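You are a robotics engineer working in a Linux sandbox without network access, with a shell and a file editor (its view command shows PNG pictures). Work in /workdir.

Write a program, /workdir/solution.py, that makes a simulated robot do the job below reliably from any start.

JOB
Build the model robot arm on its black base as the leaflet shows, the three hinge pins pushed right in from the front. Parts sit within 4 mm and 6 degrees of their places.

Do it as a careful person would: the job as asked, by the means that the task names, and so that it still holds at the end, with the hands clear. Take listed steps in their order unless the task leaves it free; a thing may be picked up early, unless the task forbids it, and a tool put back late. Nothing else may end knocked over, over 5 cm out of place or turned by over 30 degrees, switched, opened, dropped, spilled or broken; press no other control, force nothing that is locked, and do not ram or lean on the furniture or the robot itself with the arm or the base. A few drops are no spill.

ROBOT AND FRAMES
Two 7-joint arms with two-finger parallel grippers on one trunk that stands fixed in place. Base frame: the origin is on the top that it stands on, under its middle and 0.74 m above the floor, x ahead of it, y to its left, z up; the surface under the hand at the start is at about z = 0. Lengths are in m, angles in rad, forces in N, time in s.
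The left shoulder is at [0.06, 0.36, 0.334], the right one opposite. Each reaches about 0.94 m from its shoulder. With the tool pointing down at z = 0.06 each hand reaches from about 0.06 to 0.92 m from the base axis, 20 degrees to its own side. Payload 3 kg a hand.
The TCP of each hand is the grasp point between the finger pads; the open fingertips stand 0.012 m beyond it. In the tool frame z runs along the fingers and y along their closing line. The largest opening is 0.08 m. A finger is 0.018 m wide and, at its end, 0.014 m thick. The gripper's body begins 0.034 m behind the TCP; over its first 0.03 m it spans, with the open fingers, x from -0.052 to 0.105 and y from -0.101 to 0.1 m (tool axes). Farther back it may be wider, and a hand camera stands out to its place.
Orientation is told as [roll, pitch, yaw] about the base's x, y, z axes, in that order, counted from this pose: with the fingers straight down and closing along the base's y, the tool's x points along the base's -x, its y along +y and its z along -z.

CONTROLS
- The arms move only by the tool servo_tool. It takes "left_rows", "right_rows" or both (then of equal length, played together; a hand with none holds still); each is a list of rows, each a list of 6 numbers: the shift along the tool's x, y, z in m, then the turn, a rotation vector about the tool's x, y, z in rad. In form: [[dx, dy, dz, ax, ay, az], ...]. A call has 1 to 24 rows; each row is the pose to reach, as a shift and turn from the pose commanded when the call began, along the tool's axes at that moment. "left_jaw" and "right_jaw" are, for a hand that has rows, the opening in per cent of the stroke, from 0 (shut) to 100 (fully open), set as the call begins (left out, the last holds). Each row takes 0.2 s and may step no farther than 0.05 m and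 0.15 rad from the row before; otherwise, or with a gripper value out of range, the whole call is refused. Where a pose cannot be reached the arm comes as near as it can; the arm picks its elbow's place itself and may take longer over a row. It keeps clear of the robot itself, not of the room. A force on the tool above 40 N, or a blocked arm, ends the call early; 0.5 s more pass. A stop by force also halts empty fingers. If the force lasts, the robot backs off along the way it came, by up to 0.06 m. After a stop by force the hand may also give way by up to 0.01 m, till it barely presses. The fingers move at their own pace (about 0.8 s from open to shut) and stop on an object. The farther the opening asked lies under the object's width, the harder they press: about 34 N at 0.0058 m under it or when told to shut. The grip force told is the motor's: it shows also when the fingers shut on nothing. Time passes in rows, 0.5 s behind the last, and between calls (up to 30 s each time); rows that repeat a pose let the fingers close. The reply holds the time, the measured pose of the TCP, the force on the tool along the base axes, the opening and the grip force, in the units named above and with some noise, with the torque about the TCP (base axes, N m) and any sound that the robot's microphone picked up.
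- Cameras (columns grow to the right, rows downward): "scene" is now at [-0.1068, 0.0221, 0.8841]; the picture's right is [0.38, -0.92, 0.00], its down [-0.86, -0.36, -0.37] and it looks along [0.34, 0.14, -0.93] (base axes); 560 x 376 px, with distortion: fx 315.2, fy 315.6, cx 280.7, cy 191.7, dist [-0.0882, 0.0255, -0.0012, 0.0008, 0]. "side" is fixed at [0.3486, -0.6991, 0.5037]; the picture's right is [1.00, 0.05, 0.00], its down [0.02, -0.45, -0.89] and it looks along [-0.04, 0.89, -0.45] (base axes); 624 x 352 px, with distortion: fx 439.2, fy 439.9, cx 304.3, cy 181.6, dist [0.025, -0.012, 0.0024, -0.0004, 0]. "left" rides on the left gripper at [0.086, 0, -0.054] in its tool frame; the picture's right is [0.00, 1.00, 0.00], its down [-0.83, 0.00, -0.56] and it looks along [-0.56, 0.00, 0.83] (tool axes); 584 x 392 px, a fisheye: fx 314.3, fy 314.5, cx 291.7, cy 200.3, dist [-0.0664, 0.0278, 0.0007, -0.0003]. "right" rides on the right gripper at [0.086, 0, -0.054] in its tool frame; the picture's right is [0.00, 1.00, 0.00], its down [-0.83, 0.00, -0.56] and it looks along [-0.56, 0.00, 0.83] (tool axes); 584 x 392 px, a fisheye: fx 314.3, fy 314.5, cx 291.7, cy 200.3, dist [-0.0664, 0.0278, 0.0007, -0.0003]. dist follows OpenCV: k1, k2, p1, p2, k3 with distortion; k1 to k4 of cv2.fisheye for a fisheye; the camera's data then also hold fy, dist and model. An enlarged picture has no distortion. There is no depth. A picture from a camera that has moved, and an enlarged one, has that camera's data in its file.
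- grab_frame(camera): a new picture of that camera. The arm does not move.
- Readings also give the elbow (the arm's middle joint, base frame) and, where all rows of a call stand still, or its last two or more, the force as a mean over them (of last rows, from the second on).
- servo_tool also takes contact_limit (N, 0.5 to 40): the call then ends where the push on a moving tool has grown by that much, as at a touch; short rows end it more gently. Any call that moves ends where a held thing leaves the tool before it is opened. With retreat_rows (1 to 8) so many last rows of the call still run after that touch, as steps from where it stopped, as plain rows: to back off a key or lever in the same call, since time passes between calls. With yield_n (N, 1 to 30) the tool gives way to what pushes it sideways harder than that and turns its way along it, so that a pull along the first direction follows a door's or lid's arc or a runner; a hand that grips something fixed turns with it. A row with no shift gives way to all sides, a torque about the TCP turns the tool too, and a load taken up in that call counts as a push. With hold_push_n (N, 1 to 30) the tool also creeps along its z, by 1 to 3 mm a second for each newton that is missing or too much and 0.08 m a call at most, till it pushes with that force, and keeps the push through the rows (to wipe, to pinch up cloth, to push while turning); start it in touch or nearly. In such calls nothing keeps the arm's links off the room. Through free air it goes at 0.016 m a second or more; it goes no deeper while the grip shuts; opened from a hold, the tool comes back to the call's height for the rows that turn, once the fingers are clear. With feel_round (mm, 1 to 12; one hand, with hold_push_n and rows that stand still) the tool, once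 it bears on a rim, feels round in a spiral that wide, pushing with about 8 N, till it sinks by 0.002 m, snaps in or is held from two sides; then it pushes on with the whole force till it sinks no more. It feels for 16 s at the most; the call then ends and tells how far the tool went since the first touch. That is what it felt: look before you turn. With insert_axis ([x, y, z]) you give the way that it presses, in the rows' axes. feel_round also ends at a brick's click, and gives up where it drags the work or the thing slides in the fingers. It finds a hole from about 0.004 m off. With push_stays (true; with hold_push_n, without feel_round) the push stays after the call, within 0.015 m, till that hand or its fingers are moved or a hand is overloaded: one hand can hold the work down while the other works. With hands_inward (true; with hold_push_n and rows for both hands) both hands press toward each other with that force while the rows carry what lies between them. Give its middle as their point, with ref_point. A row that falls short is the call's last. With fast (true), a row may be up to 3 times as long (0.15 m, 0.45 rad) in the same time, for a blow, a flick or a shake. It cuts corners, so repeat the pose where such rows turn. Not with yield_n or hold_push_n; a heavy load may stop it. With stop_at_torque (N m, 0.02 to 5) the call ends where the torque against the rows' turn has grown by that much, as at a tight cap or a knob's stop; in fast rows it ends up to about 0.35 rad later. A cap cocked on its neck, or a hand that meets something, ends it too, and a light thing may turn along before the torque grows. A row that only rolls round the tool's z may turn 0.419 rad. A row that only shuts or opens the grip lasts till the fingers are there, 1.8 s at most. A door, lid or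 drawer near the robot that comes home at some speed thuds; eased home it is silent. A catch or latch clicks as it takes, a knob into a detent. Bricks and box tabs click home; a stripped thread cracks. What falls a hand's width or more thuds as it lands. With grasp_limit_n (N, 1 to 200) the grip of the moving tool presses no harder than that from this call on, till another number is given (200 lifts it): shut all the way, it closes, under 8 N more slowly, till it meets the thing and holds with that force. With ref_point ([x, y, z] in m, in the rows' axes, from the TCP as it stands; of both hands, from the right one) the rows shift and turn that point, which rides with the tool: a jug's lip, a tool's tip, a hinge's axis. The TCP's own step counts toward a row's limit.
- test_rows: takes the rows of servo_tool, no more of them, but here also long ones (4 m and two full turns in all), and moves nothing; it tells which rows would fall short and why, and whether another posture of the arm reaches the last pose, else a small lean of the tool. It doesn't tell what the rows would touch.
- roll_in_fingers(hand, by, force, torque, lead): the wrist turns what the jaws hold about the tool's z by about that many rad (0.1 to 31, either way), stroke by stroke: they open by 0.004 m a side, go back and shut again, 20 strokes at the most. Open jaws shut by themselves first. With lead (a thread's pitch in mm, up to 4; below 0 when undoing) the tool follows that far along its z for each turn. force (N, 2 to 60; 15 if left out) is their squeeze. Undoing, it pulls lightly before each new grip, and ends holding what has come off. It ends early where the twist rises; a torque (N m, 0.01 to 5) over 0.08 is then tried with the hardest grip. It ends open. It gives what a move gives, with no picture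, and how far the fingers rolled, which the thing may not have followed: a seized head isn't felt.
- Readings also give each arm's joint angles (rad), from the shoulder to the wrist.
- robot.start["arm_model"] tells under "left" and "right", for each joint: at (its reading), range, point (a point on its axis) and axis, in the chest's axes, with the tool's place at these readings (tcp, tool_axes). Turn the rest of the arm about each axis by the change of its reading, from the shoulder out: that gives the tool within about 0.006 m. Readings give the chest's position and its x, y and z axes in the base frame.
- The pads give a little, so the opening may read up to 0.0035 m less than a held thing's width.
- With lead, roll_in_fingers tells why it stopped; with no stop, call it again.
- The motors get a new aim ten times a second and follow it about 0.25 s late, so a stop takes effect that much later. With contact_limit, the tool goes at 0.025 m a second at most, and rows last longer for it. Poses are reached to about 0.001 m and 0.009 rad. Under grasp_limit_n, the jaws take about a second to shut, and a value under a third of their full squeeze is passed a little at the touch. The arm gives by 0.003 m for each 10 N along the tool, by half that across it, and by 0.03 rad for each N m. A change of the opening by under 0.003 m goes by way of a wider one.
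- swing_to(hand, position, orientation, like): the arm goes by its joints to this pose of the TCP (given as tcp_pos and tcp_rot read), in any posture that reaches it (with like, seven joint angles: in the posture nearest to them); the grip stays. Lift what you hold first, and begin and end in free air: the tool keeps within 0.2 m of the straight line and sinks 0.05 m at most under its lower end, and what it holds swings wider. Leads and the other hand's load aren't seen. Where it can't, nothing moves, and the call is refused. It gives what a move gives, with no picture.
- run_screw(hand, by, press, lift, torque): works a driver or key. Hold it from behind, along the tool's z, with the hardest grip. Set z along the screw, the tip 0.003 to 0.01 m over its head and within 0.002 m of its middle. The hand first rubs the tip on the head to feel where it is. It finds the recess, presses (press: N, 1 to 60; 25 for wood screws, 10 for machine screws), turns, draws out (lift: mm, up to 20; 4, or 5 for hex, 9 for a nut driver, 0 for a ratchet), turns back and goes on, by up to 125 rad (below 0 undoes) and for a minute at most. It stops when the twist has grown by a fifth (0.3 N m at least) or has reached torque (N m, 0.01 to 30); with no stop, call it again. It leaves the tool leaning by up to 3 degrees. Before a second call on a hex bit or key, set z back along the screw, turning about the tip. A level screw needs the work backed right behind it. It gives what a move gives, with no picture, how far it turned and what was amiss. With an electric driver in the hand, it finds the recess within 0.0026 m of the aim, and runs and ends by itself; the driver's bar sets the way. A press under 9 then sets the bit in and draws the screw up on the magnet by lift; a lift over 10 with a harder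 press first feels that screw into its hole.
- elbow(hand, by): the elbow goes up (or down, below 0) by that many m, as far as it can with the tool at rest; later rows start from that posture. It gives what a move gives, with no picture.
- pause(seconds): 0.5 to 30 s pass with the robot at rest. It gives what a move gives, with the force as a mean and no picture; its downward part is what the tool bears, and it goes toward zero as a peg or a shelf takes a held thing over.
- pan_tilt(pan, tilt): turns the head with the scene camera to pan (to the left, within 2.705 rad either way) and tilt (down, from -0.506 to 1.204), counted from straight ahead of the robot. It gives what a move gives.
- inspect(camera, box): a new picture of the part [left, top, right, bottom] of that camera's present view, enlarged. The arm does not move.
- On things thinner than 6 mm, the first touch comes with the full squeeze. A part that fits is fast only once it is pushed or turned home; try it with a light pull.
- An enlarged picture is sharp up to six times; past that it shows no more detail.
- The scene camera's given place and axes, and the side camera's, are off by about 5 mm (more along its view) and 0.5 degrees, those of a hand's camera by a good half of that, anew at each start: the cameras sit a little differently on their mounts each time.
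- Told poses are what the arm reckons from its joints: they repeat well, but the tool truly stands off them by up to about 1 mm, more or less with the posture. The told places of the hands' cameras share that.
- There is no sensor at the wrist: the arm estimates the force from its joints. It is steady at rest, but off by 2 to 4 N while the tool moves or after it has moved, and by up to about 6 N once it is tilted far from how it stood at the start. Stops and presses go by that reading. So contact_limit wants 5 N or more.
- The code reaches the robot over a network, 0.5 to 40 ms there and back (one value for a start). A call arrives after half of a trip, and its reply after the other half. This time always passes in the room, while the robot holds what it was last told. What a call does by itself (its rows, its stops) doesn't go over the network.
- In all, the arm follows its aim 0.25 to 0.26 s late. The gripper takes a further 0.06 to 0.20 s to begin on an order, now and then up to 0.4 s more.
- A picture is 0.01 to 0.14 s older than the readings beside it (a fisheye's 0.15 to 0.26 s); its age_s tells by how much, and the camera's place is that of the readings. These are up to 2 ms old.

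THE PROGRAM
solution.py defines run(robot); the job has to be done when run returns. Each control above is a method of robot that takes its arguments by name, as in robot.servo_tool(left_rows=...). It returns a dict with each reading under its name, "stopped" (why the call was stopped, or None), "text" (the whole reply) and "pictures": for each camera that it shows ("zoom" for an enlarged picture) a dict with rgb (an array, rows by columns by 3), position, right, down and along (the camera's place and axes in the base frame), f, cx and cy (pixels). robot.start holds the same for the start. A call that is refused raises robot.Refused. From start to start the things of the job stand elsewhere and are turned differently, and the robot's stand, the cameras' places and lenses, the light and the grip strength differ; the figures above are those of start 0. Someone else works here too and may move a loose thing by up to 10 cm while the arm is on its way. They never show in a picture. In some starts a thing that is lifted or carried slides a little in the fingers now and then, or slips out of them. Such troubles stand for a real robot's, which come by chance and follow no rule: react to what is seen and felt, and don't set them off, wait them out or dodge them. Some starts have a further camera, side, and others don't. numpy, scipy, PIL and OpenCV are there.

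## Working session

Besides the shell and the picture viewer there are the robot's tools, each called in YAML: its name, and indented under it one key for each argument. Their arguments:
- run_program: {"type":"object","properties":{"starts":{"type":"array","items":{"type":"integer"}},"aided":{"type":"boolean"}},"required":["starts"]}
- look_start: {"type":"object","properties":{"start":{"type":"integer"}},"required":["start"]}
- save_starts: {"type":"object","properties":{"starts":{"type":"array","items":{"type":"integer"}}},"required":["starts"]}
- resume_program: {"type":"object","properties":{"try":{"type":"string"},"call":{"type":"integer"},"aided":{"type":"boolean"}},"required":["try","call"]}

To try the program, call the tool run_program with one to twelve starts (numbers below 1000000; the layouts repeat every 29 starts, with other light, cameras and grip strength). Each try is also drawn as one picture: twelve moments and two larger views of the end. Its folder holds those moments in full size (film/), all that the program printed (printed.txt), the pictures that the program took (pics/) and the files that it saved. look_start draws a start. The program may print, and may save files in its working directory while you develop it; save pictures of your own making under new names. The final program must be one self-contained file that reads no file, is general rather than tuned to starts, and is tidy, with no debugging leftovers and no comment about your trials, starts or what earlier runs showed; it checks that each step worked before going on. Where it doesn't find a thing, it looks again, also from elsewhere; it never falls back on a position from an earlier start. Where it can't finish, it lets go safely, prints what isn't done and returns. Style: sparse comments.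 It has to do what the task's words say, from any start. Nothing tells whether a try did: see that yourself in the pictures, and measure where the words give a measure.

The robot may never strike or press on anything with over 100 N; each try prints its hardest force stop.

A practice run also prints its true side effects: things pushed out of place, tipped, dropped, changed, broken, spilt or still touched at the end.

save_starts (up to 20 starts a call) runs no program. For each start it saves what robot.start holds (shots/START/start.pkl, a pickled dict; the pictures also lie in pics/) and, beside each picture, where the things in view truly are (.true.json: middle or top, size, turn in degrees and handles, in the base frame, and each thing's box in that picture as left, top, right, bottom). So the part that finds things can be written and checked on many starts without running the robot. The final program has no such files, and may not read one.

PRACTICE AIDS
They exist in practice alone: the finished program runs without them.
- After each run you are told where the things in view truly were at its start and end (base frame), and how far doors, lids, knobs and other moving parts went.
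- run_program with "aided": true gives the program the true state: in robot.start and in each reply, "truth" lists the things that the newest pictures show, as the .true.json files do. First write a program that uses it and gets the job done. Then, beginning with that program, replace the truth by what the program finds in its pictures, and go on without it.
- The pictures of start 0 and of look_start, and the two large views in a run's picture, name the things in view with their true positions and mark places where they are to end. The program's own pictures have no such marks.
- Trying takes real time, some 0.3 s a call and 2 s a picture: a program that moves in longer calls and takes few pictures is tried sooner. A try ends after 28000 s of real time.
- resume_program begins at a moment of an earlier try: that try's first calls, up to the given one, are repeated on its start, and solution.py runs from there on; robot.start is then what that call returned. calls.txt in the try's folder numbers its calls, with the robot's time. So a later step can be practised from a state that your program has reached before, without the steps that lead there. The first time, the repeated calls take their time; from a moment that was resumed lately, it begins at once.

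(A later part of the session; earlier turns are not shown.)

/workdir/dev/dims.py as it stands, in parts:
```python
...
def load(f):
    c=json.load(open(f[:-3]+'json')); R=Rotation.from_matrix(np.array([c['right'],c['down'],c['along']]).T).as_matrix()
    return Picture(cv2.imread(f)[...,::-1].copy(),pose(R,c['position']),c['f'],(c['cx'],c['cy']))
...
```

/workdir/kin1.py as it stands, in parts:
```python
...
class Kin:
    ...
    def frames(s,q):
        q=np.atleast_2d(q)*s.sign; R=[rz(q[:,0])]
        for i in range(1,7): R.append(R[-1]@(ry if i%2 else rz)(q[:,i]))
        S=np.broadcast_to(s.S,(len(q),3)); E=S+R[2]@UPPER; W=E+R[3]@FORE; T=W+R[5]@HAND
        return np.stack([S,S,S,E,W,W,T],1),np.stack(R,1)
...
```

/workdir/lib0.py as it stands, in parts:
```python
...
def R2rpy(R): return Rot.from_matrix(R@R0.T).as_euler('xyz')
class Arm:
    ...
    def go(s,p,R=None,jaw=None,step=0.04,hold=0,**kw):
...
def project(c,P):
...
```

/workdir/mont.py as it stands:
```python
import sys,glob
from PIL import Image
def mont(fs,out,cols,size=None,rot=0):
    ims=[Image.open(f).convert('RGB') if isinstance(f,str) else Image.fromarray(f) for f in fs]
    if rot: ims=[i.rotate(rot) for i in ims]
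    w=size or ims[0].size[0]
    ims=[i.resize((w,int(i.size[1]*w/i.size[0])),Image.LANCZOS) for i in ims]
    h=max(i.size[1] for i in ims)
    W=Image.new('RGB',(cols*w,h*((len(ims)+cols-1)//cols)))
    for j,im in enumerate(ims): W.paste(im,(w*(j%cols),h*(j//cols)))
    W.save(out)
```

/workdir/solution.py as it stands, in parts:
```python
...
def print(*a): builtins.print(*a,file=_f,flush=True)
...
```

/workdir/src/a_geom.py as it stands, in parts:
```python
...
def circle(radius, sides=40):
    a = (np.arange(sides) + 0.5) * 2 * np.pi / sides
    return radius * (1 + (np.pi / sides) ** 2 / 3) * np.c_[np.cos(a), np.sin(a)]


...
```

View /workdir/pics/a.png

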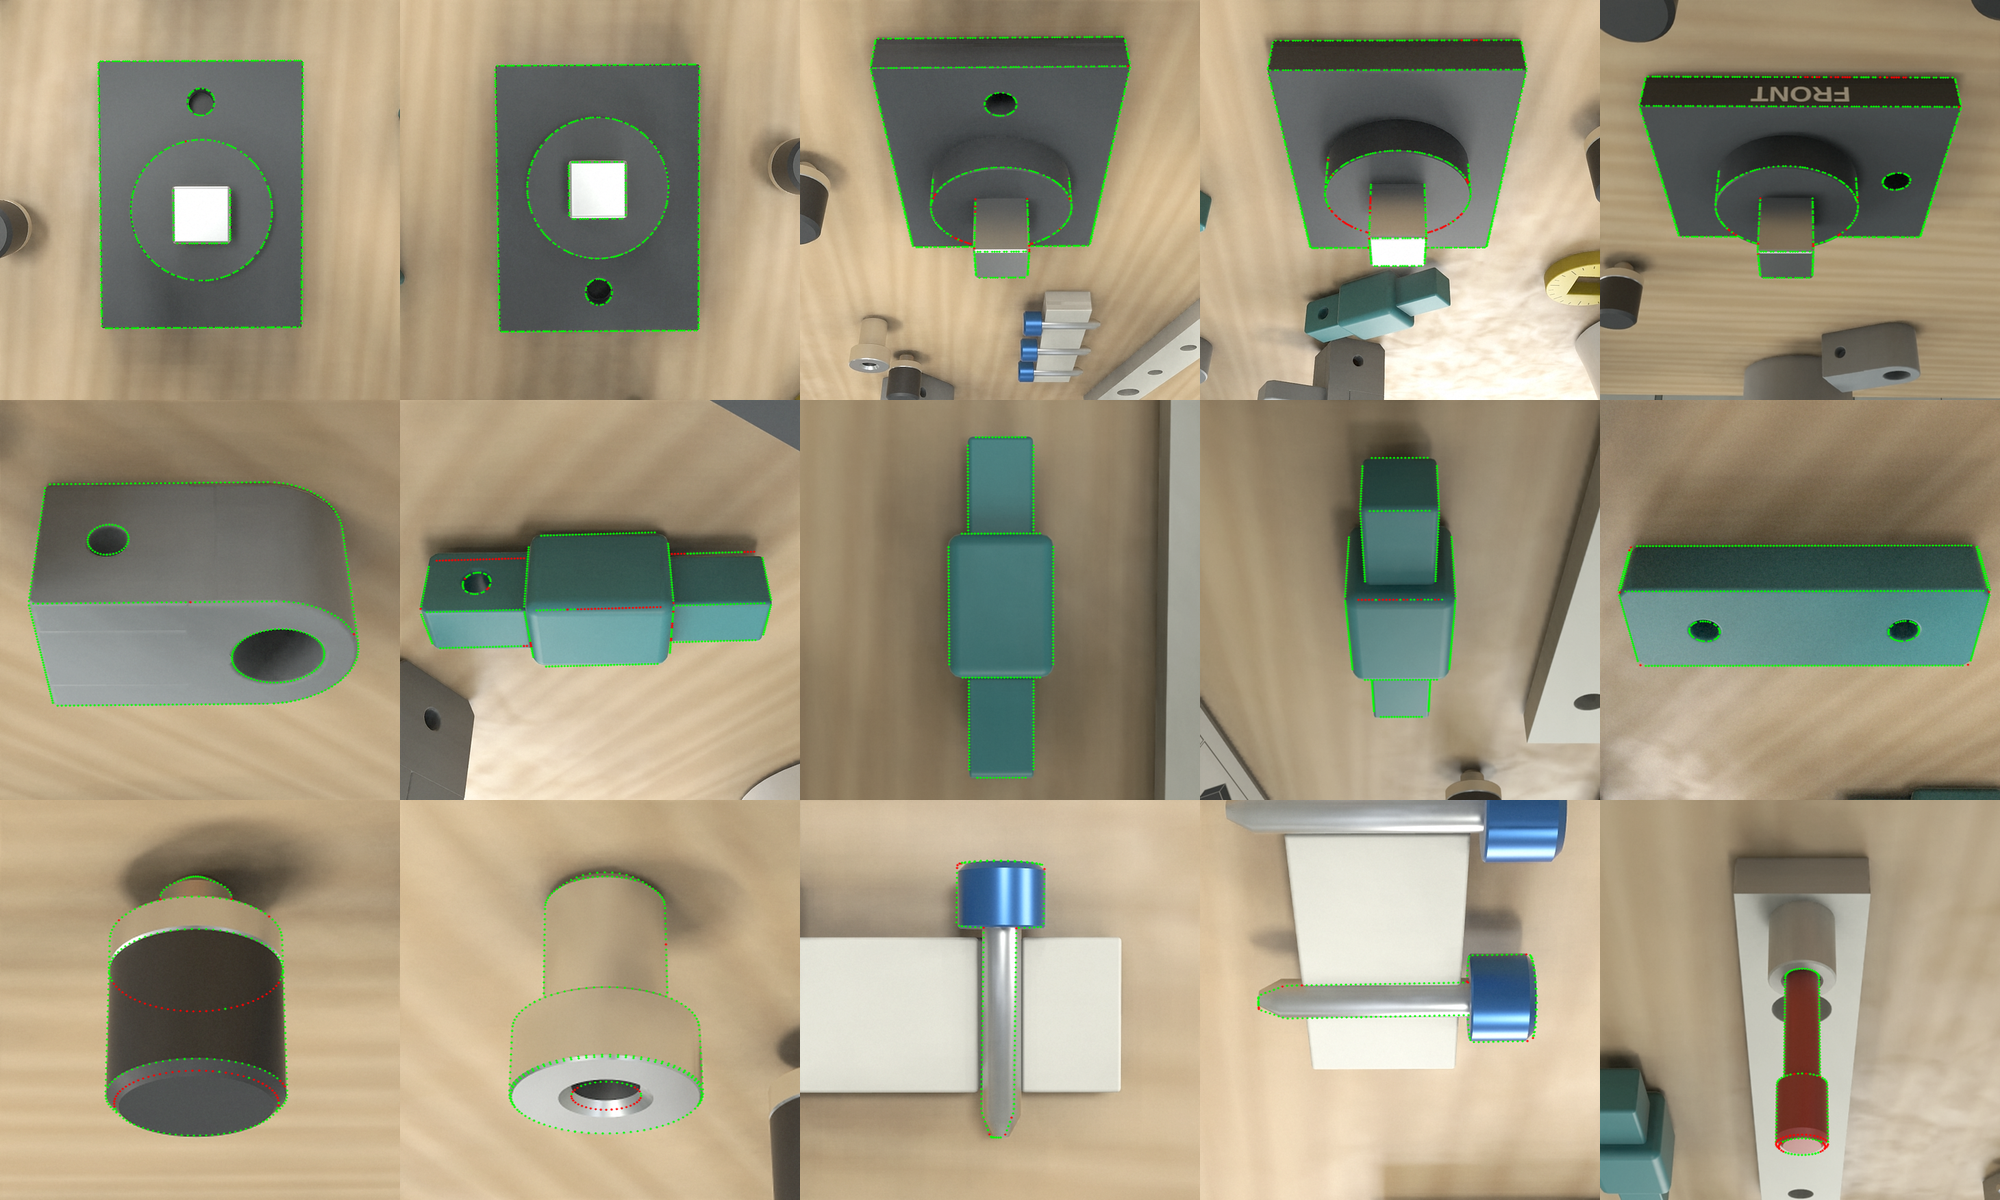

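```bash
cd /workdir
cat lib0.py kin1.py > solution.py; cat >> solution.py <<'E'
import pickle
def run(robot):
    K={n:Kin(robot.start,n) for n in('left','right')}; out=[]
    for n,g in(('left',1),('right',-1)):
        a=Arm(robot,n); a.go([a.p[0]-0.03,a.p[1],0.45])
        q=np.array([g*0.9,-0.5,0,1.85,0,1.5,0])*K[n].sign; P,R=K[n].frames(q)
        r=robot.swing_to(hand=n,position=[float(x) for x in P[0,6]],orientation=[float(x) for x in R2rpy(R[0,6])],like=[float(x) for x in q])
    r=robot.pan_tilt(pan=0.25,tilt=1.15)
    r=robot.grab_frame(camera='scene'); c=r['pictures']['scene']; out.append(r)
    for x in (0.13,0.45):
        for y in (-0.33,0.0,0.33,0.66):
            u=project(c,[[x+a,y+b,0] for a in(-.17,.17) for b in(-.17,.17)]); m=u.mean(0); h=np.ptp(u,axis=0).max()/2
            m=np.clip(m,h,[560-h,376-h])
            out.append(robot.inspect(camera='scene',box=[float(v) for v in np.r_[m-h,m+h]]))
    out.append(robot.inspect(camera='scene',box=[100,0,460,200]))
    if 'side' in robot.start['pictures']: out.append(robot.inspect(camera='side',box=[0,0,300,352]))
    for n in K: out.append(robot.grab_frame(camera=n))
    pickle.dump((robot.start,out),open('data.pkl','wb'))
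E
```

```text
(no output)
```

run_program:
  starts: [17,22]
  aided: true

```text
start 17: the program ran to its end; ended at 8 s after 18 calls; force stops 0; side effects: none; picture: runs/009_start17/film.png
truly, at the start (base frame, m): model base middle [0.294, 0.408, 0.032], turned -91.0 degrees; dial ring middle [0.243, 0.609, 0.005], turned 85.0 degrees; turret middle [0.163, 0.51, 0.035], turned -173.0 degrees; lower arm middle [0.378, 0.591, 0.01], turned -100.0 degrees; elbow housing middle [0.324, 0.758, 0.045], turned -157.0 degrees; forearm middle [0.009, 0.185, 0.016], turned 118.0 degrees; wrist housing middle [0.219, -0.024, 0.018], turned -14.0 degrees; hinge pin middle [0.34, 0.21, 0.014], turned -97.0 degrees; hinge pin middle [0.333, 0.159, 0.014], turned -97.0 degrees; hinge pin middle [0.327, 0.11, 0.014], turned -97.0 degrees; axis motor middle [0.396, 0.498, 0.02], turned 22.0 degrees; axis motor middle [0.219, 0.275, 0.02], turned -27.0 degrees; axis motor middle [0.151, 0.252, 0.02], turned 87.0 degrees; tool flange middle [0.154, 0.2, 0.018], turned 103.0 degrees; stylus middle [0.421, 0.005, 0.046], turned -86.0 degrees; leaflet middle [0.569, 0.43, 0.133], turned -86.0 degrees
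truly, at the end (base frame, m): model base middle [0.294, 0.408, 0.032], turned -91.0 degrees; dial ring middle [0.243, 0.609, 0.005], turned 85.0 degrees; turret middle [0.163, 0.51, 0.035], turned -173.0 degrees; lower arm middle [0.378, 0.591, 0.01], turned -100.0 degrees; elbow housing middle [0.324, 0.758, 0.045], turned -157.0 degrees; forearm middle [0.009, 0.185, 0.016], turned 118.0 degrees; wrist housing middle [0.219, -0.024, 0.018], turned -14.0 degrees; hinge pin middle [0.34, 0.21, 0.014], turned -97.0 degrees; hinge pin middle [0.333, 0.159, 0.014], turned -97.0 degrees; hinge pin middle [0.327, 0.11, 0.014], turned -97.0 degrees; axis motor middle [0.396, 0.498, 0.02], turned 22.0 degrees; axis motor middle [0.219, 0.275, 0.02], turned -27.0 degrees; axis motor middle [0.151, 0.252, 0.02], turned 87.0 degrees; tool flange middle [0.154, 0.2, 0.018], turned 103.0 degrees; stylus middle [0.421, 0.005, 0.046], turned -86.0 degrees

start 22: the program ran to its end; ended at 9 s after 18 calls; force stops 0; side effects: none; picture: runs/009_start22/film.png
truly, at the start (base frame, m): model base middle [0.304, -0.029, 0.032], turned -80.0 degrees; dial ring middle [0.35, 0.186, 0.005], turned -55.0 degrees; turret middle [0.173, 0.073, 0.035], turned 148.0 degrees; lower arm middle [0.444, 0.149, 0.01], turned -102.0 degrees; elbow housing middle [0.462, 0.23, 0.02], turned -81.0 degrees; forearm middle [0.13, -0.051, 0.016], turned -4.0 degrees; wrist housing middle [0.303, -0.38, 0.018], turned -107.0 degrees; hinge pin middle [0.298, -0.206, 0.014], turned -120.0 degrees; hinge pin middle [0.272, -0.25, 0.014], turned -120.0 degrees; hinge pin middle [0.248, -0.293, 0.014], turned -120.0 degrees; axis motor middle [0.475, -0.204, 0.02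], turned -40.0 degrees; axis motor middle [0.529, -0.36, 0.02], turned 12.0 degrees; axis motor middle [0.397, 0.045, 0.02], turned -104.0 degrees; tool flange middle [0.149, -0.163, 0.018], turned 118.0 degrees; stylus middle [0.417, -0.428, 0.046], turned -90.0 degrees; leaflet middle [0.621, -0.06, 0.133], turned -87.0 degrees
truly, at the end (base frame, m): model base middle [0.304, -0.029, 0.032], turned -80.0 degrees; dial ring middle [0.35, 0.186, 0.005], turned -55.0 degrees; turret middle [0.173, 0.073, 0.035], turned 148.0 degrees; lower arm middle [0.444, 0.149, 0.01], turned -102.0 degrees; elbow housing middle [0.462, 0.23, 0.02], turned -81.0 degrees; forearm middle [0.13, -0.051, 0.016], turned -4.0 degrees; wrist housing middle [0.303, -0.38, 0.018], turned -107.0 degrees; hinge pin middle [0.298, -0.206, 0.014], turned -120.0 degrees; hinge pin middle [0.272, -0.25, 0.014], turned -120.0 degrees; hinge pin middle [0.248, -0.293, 0.014], turned -120.0 degrees; axis motor middle [0.475, -0.204, 0.02], turned -40.0 degrees; axis motor middle [0.529, -0.36, 0.02], turned 12.0 degrees; axis motor middle [0.397, 0.045, 0.02], turned -104.0 degrees; tool flange middle [0.149, -0.163, 0.018], turned 118.0 degrees; stylus middle [0.417, -0.428, 0.046], turned -90.0 degrees
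```

```bash
cd /workdir; python3 - <<'E'
import pickle
from mont import *
st,out=pickle.load(open('runs/009_start17/data.pkl','rb'))
ims=[list(r['pictures'].values())[0]['rgb'] for r in out]; print([i.shape for i in ims],out[0]['time'])
mont([ims[i] for i in (8,7,6,5,4,3,2,1,0,9,10,11)],'pics/a.png',4,480)
E
```

```text
Traceback (most recent call last):
  File "<stdin>", line 4, in <module>
KeyError: 'time'
```

View /workdir/pics/a.png

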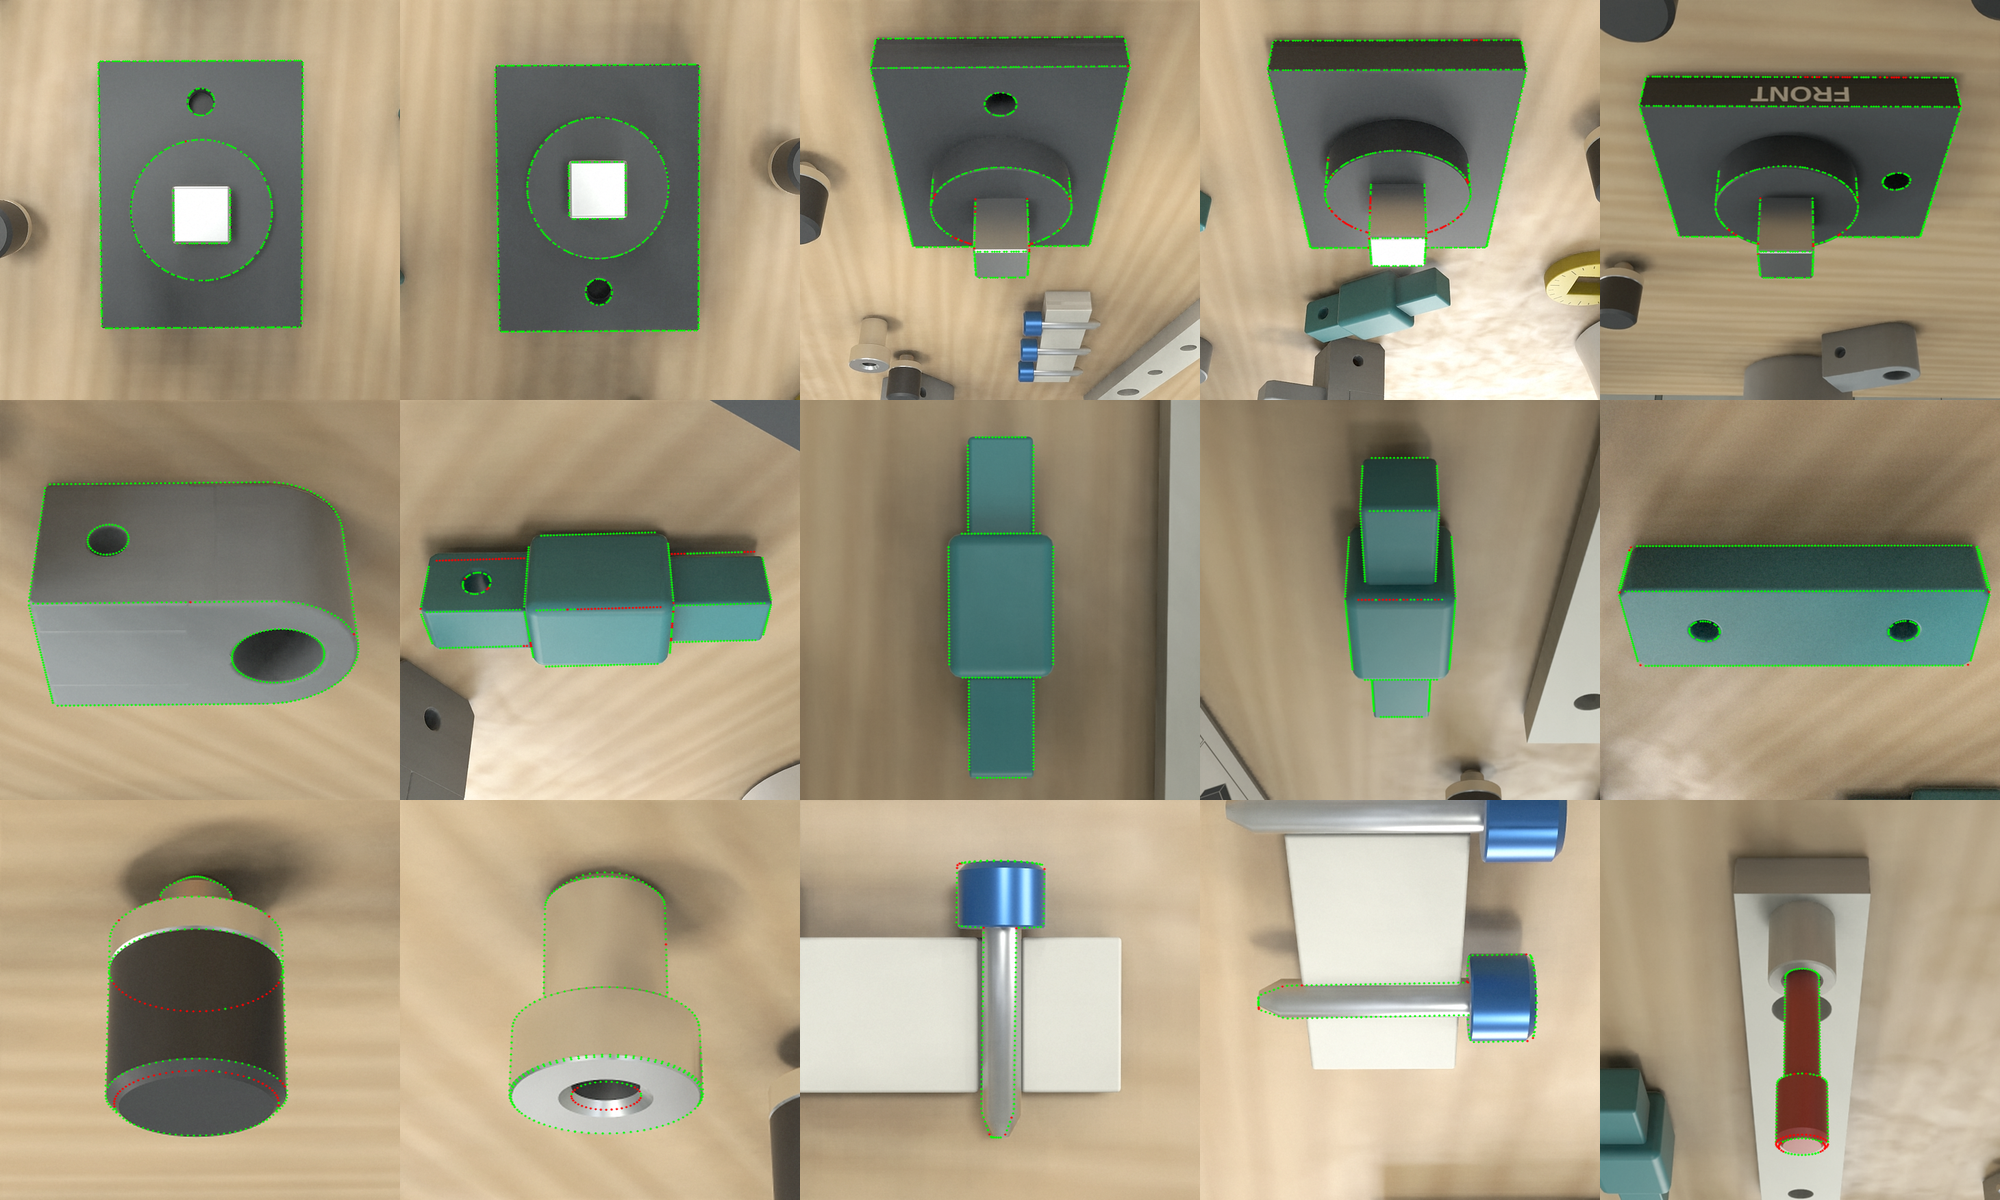

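```bash
cd /workdir; python3 - <<'E'
import pickle
from mont import *
st,out=pickle.load(open('runs/009_start17/data.pkl','rb'))
ims=[list(r['pictures'].values())[0]['rgb'] for r in out]; print([i.shape for i in ims],out[0].keys())
mont([ims[i] for i in (8,7,6,5,4,3,2,1,0,9,10,11)],'pics/d.png',4,480)
E
```

```text
[(376, 560, 3), (375, 560, 3), (375, 560, 3), (375, 560, 3), (375, 560, 3), (375, 560, 3), (375, 560, 3), (375, 560, 3), (375, 560, 3), (375, 560, 3), (350, 624, 3), (392, 584, 3), (392, 584, 3)] dict_keys(['stopped', 'text', 'taken', 'truth', 'pictures'])
```

View /workdir/pics/d.png

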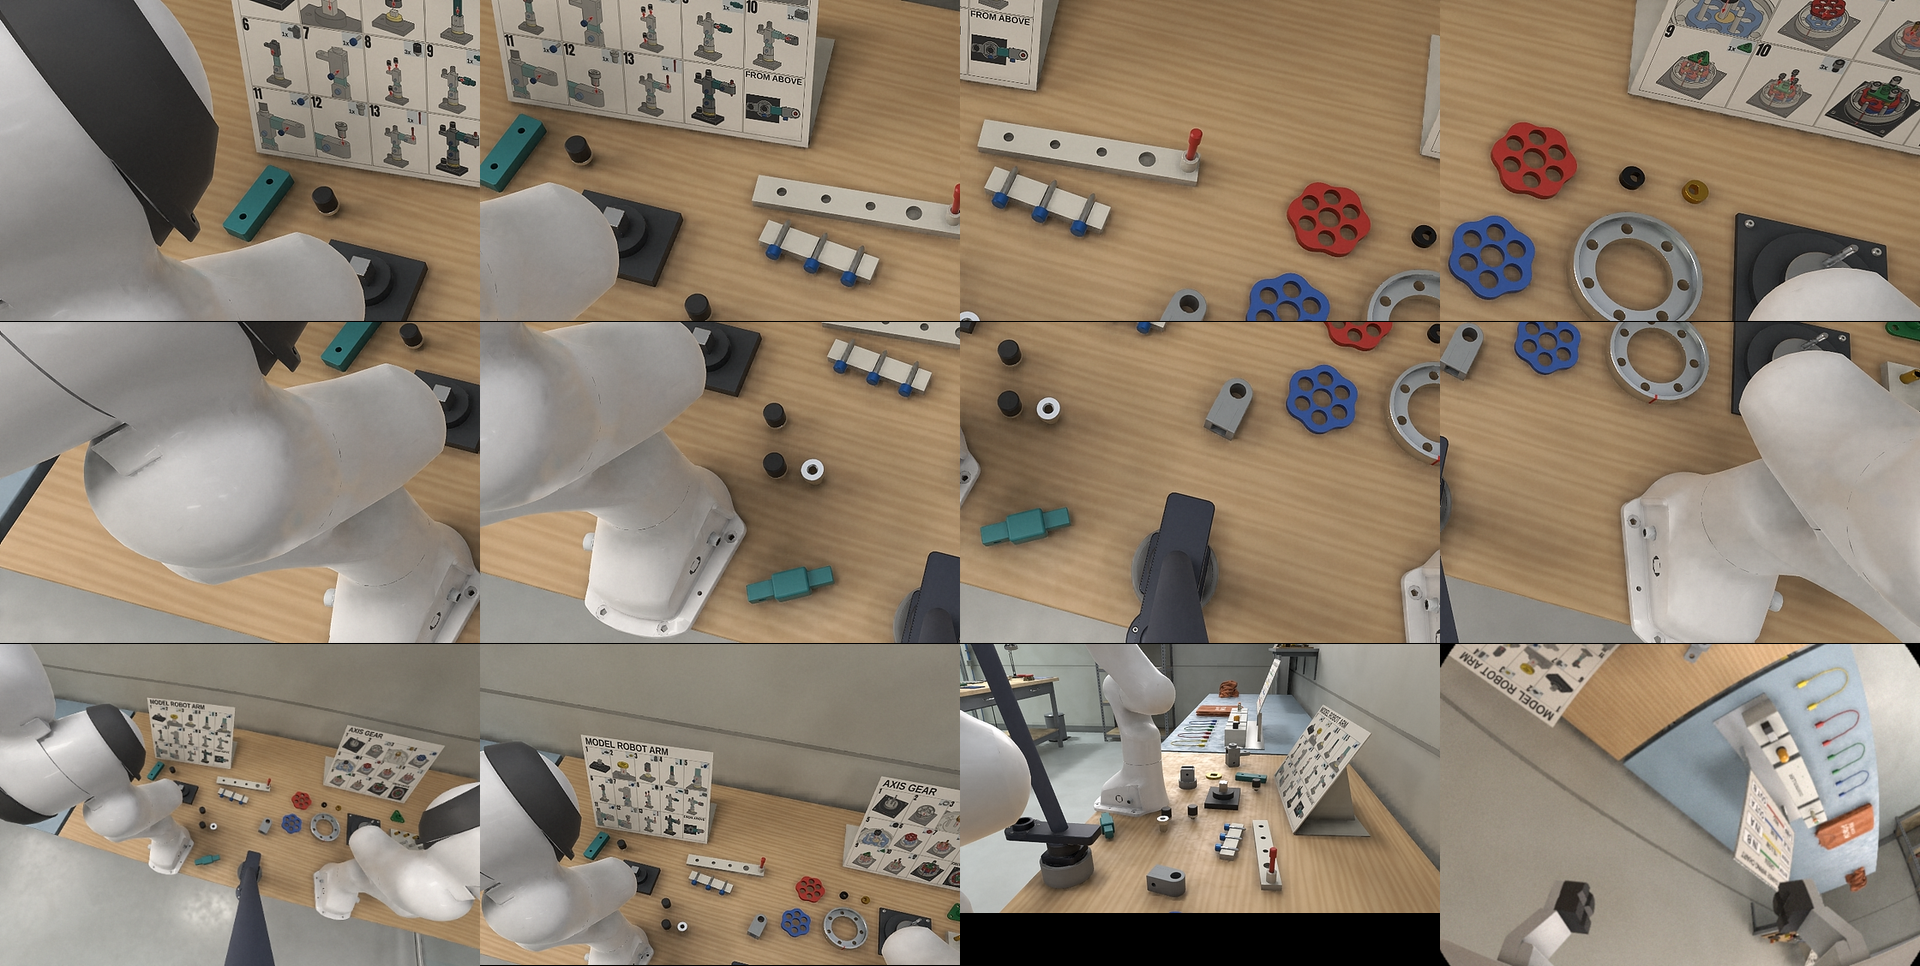

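```bash
cd /workdir
cat > dev/ov.py <<'E'
import sys; sys.path.insert(0,'/workdir')
import pickle,numpy as np,cv2
from kin1 import *; from lib0 import project
from mont import mont
LINKS=[ # frame, spheres (mm) in zero-posture axes from that frame's origin
(0,[(0,0,-170,58),(0,-5,-115,58),(0,-30,-60,58),(0,-35,0,58),(0,-72,0,57)]),
(1,[(0,35,0,58),(0,72,0,57),(0,30,60,58),(0,5,115,58),(0,0,170,57)]),
(2,[(0,0,215,57),(25,15,262,57),(82,28,316,54),(82,58,316,52),(55,35,290,54)]),
(3,[(0,-28,0,54),(0,-58,0,52),(-35,-32,35,54),(-75,-8,70,56),(-82,0,115,56)]),
(4,[(0,0,-220,56),(0,40,-185,42),(0,72,-150,32),(0,85,-110,28),(0,88,-70,30),(0,80,-25,40),(0,78,0,50),(0,40,0,50)]),
(5,[(0,-8,0,50),(-45,0,-5,48),(-88,0,-38,46),(-88,0,0,48),(-88,0,45,46)]),
(6,[(0,0,-125,46),(0,-58,-122,36)])]
def spheres(K,q):
    P,R=K.frames(q); return np.vstack([np.c_[P[0,k]+np.array(s)[:,:3]/1e3@R[0,k].T,np.array(s)[:,3]/1e3] for k,s in LINKS]+[np.c_[K.S*[1,1,0]+np.array(s)[:3]/1e3,[s[3]/1e3]] if 0 else [np.r_[K.S*[1,1,0]+np.array(s[:3])/1e3,s[3]/1e3]] for s in [(0,0,105,62),(0,0,50,72),(-50,0,75,66),(-100,0,60,62),(-10,62,15,34),(-10,-62,15,34),(-65,58,15,34),(-65,-58,15,34),(-120,50,15,34),(-120,-50,15,34)]])
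ims=[]
for s,cam in ((1,'scene'),(17,'scene'),(17,'side'),(1,'side')):
    d=pickle.load(open(f'/workdir/shots/{s}/start.pkl','rb')); c=d['pictures'][cam]; im=cv2.resize(c['rgb'],None,fx=2,fy=2,interpolation=cv2.INTER_CUBIC)
    U=lambda p:tuple(int(x) for x in project(c,p)[0]*2+.5)
    for n in('left','right'):
        for x in spheres(Kin(d,n),d[n+'_joint angles']):
            z=(x[:3]-c['position'])@c['along']
            if z>0.15: cv2.circle(im,U(x[:3]),int(2*c['f']*x[3]/z),(0,255,0),1)
    if cam=='side':
        for x in np.arange(-.15,.11,.05): cv2.line(im,U([x,0,0]),U([x,0,.5]),(255,0,0) if abs(x)<.01 else (255,255,0),1)
        for z in np.arange(0,.51,.1): cv2.line(im,U([-.15,0,z]),U([.1,0,z]),(255,255,0),1)
    ims.append(im)
mont(ims,'/workdir/pics/a.png',2,1000)
E
python3 dev/ov.py
```

```text
(no output)
```

View /workdir/pics/a.png

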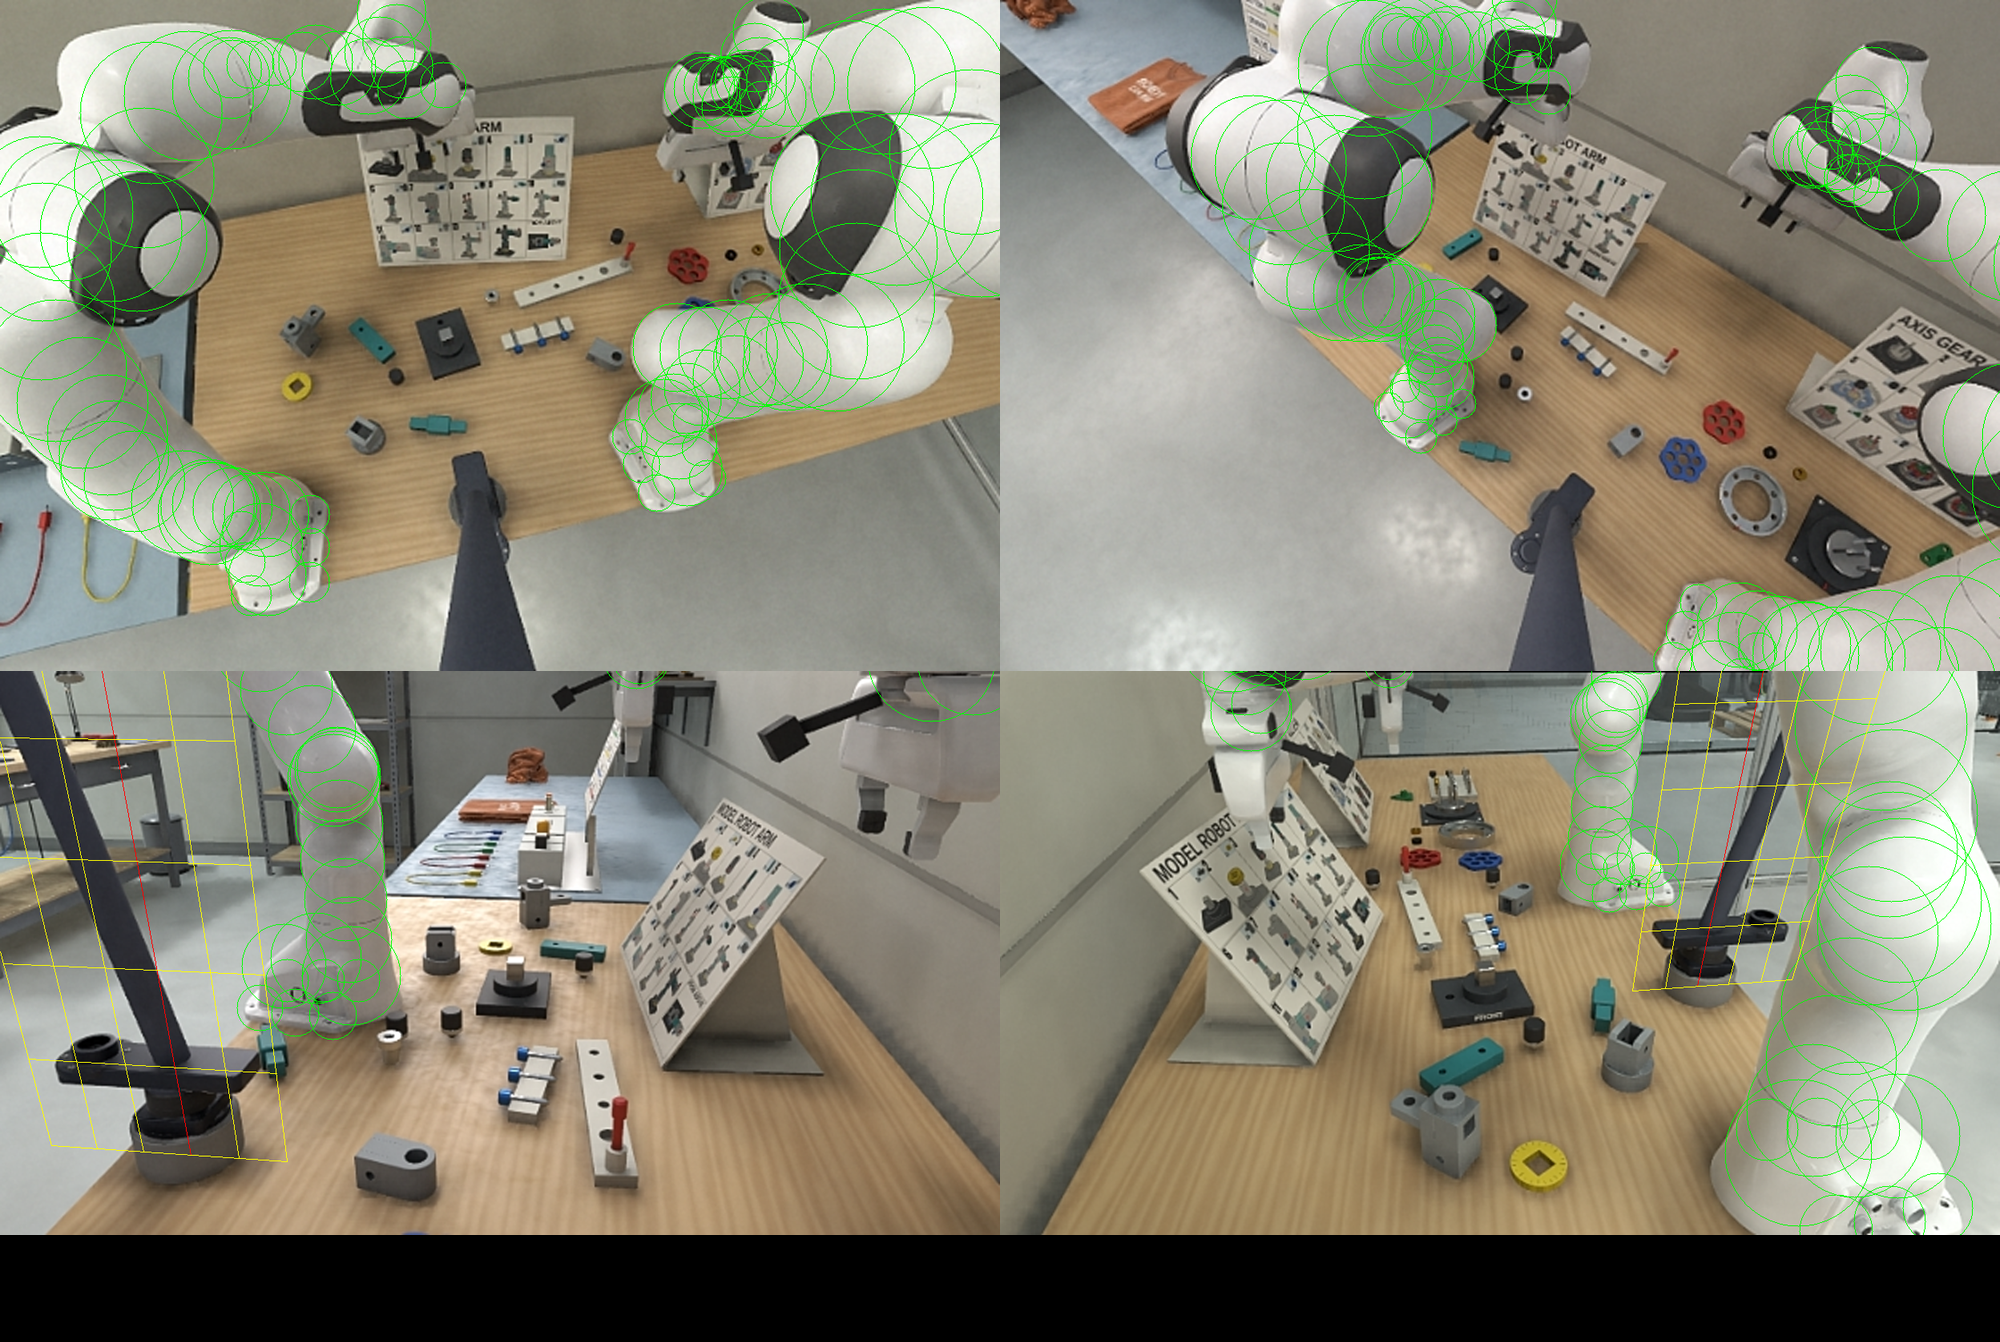

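```bash
cd /workdir; python3 - <<'E'
s=open('dev/ov.py').read()
s=s[:s.index('def spheres')]+'''
COL=[(255,0,0),(0,200,0),(0,0,255),(255,160,0),(255,0,255),(0,200,200),(120,60,0)]
ims=[]
st,out=pickle.load(open('/workdir/runs/009_start17/data.pkl','rb'))
for s,cam in ((1,'scene'),(4,'scene'),(3,'scene'),(10,'side')):
    d=pickle.load(open(f'/workdir/shots/{s}/start.pkl','rb')); c=d['pictures'][cam]; im=cv2.resize(c['rgb'],None,fx=2,fy=2,interpolation=cv2.INTER_CUBIC)
    for n in('left','right'):
        K=Kin(d,n); P,R=K.frames(d[n+'_joint angles'])
        for k,sp in LINKS:
            m=np.zeros(im.shape[:2],np.uint8)
            for x in sp:
                X=P[0,k]+R[0,k]@(np.array(x[:3])*[1,K.sign[0],1])/1e3
                v=np.random.randn(300,3); v=X+v/np.linalg.norm(v,axis=1)[:,None]*x[3]/1e3
                w=(v-c['position']); w/=np.linalg.norm(w,axis=1)[:,None]; v=v[w@c['along']>0.55]
                if len(v)>5: cv2.fillConvexPoly(m,cv2.convexHull((project(c,v)*2).astype(np.int32)),1)
            cv2.drawContours(im,cv2.findContours(m,0,1)[0],-1,COL[k],2)
    ims.append(im)
mont(ims,'/workdir/pics/a.png',2,900)
'''
open('dev/ov.py','w').write(s)
E
python3 dev/ov.py
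```

```text
(no output)
```

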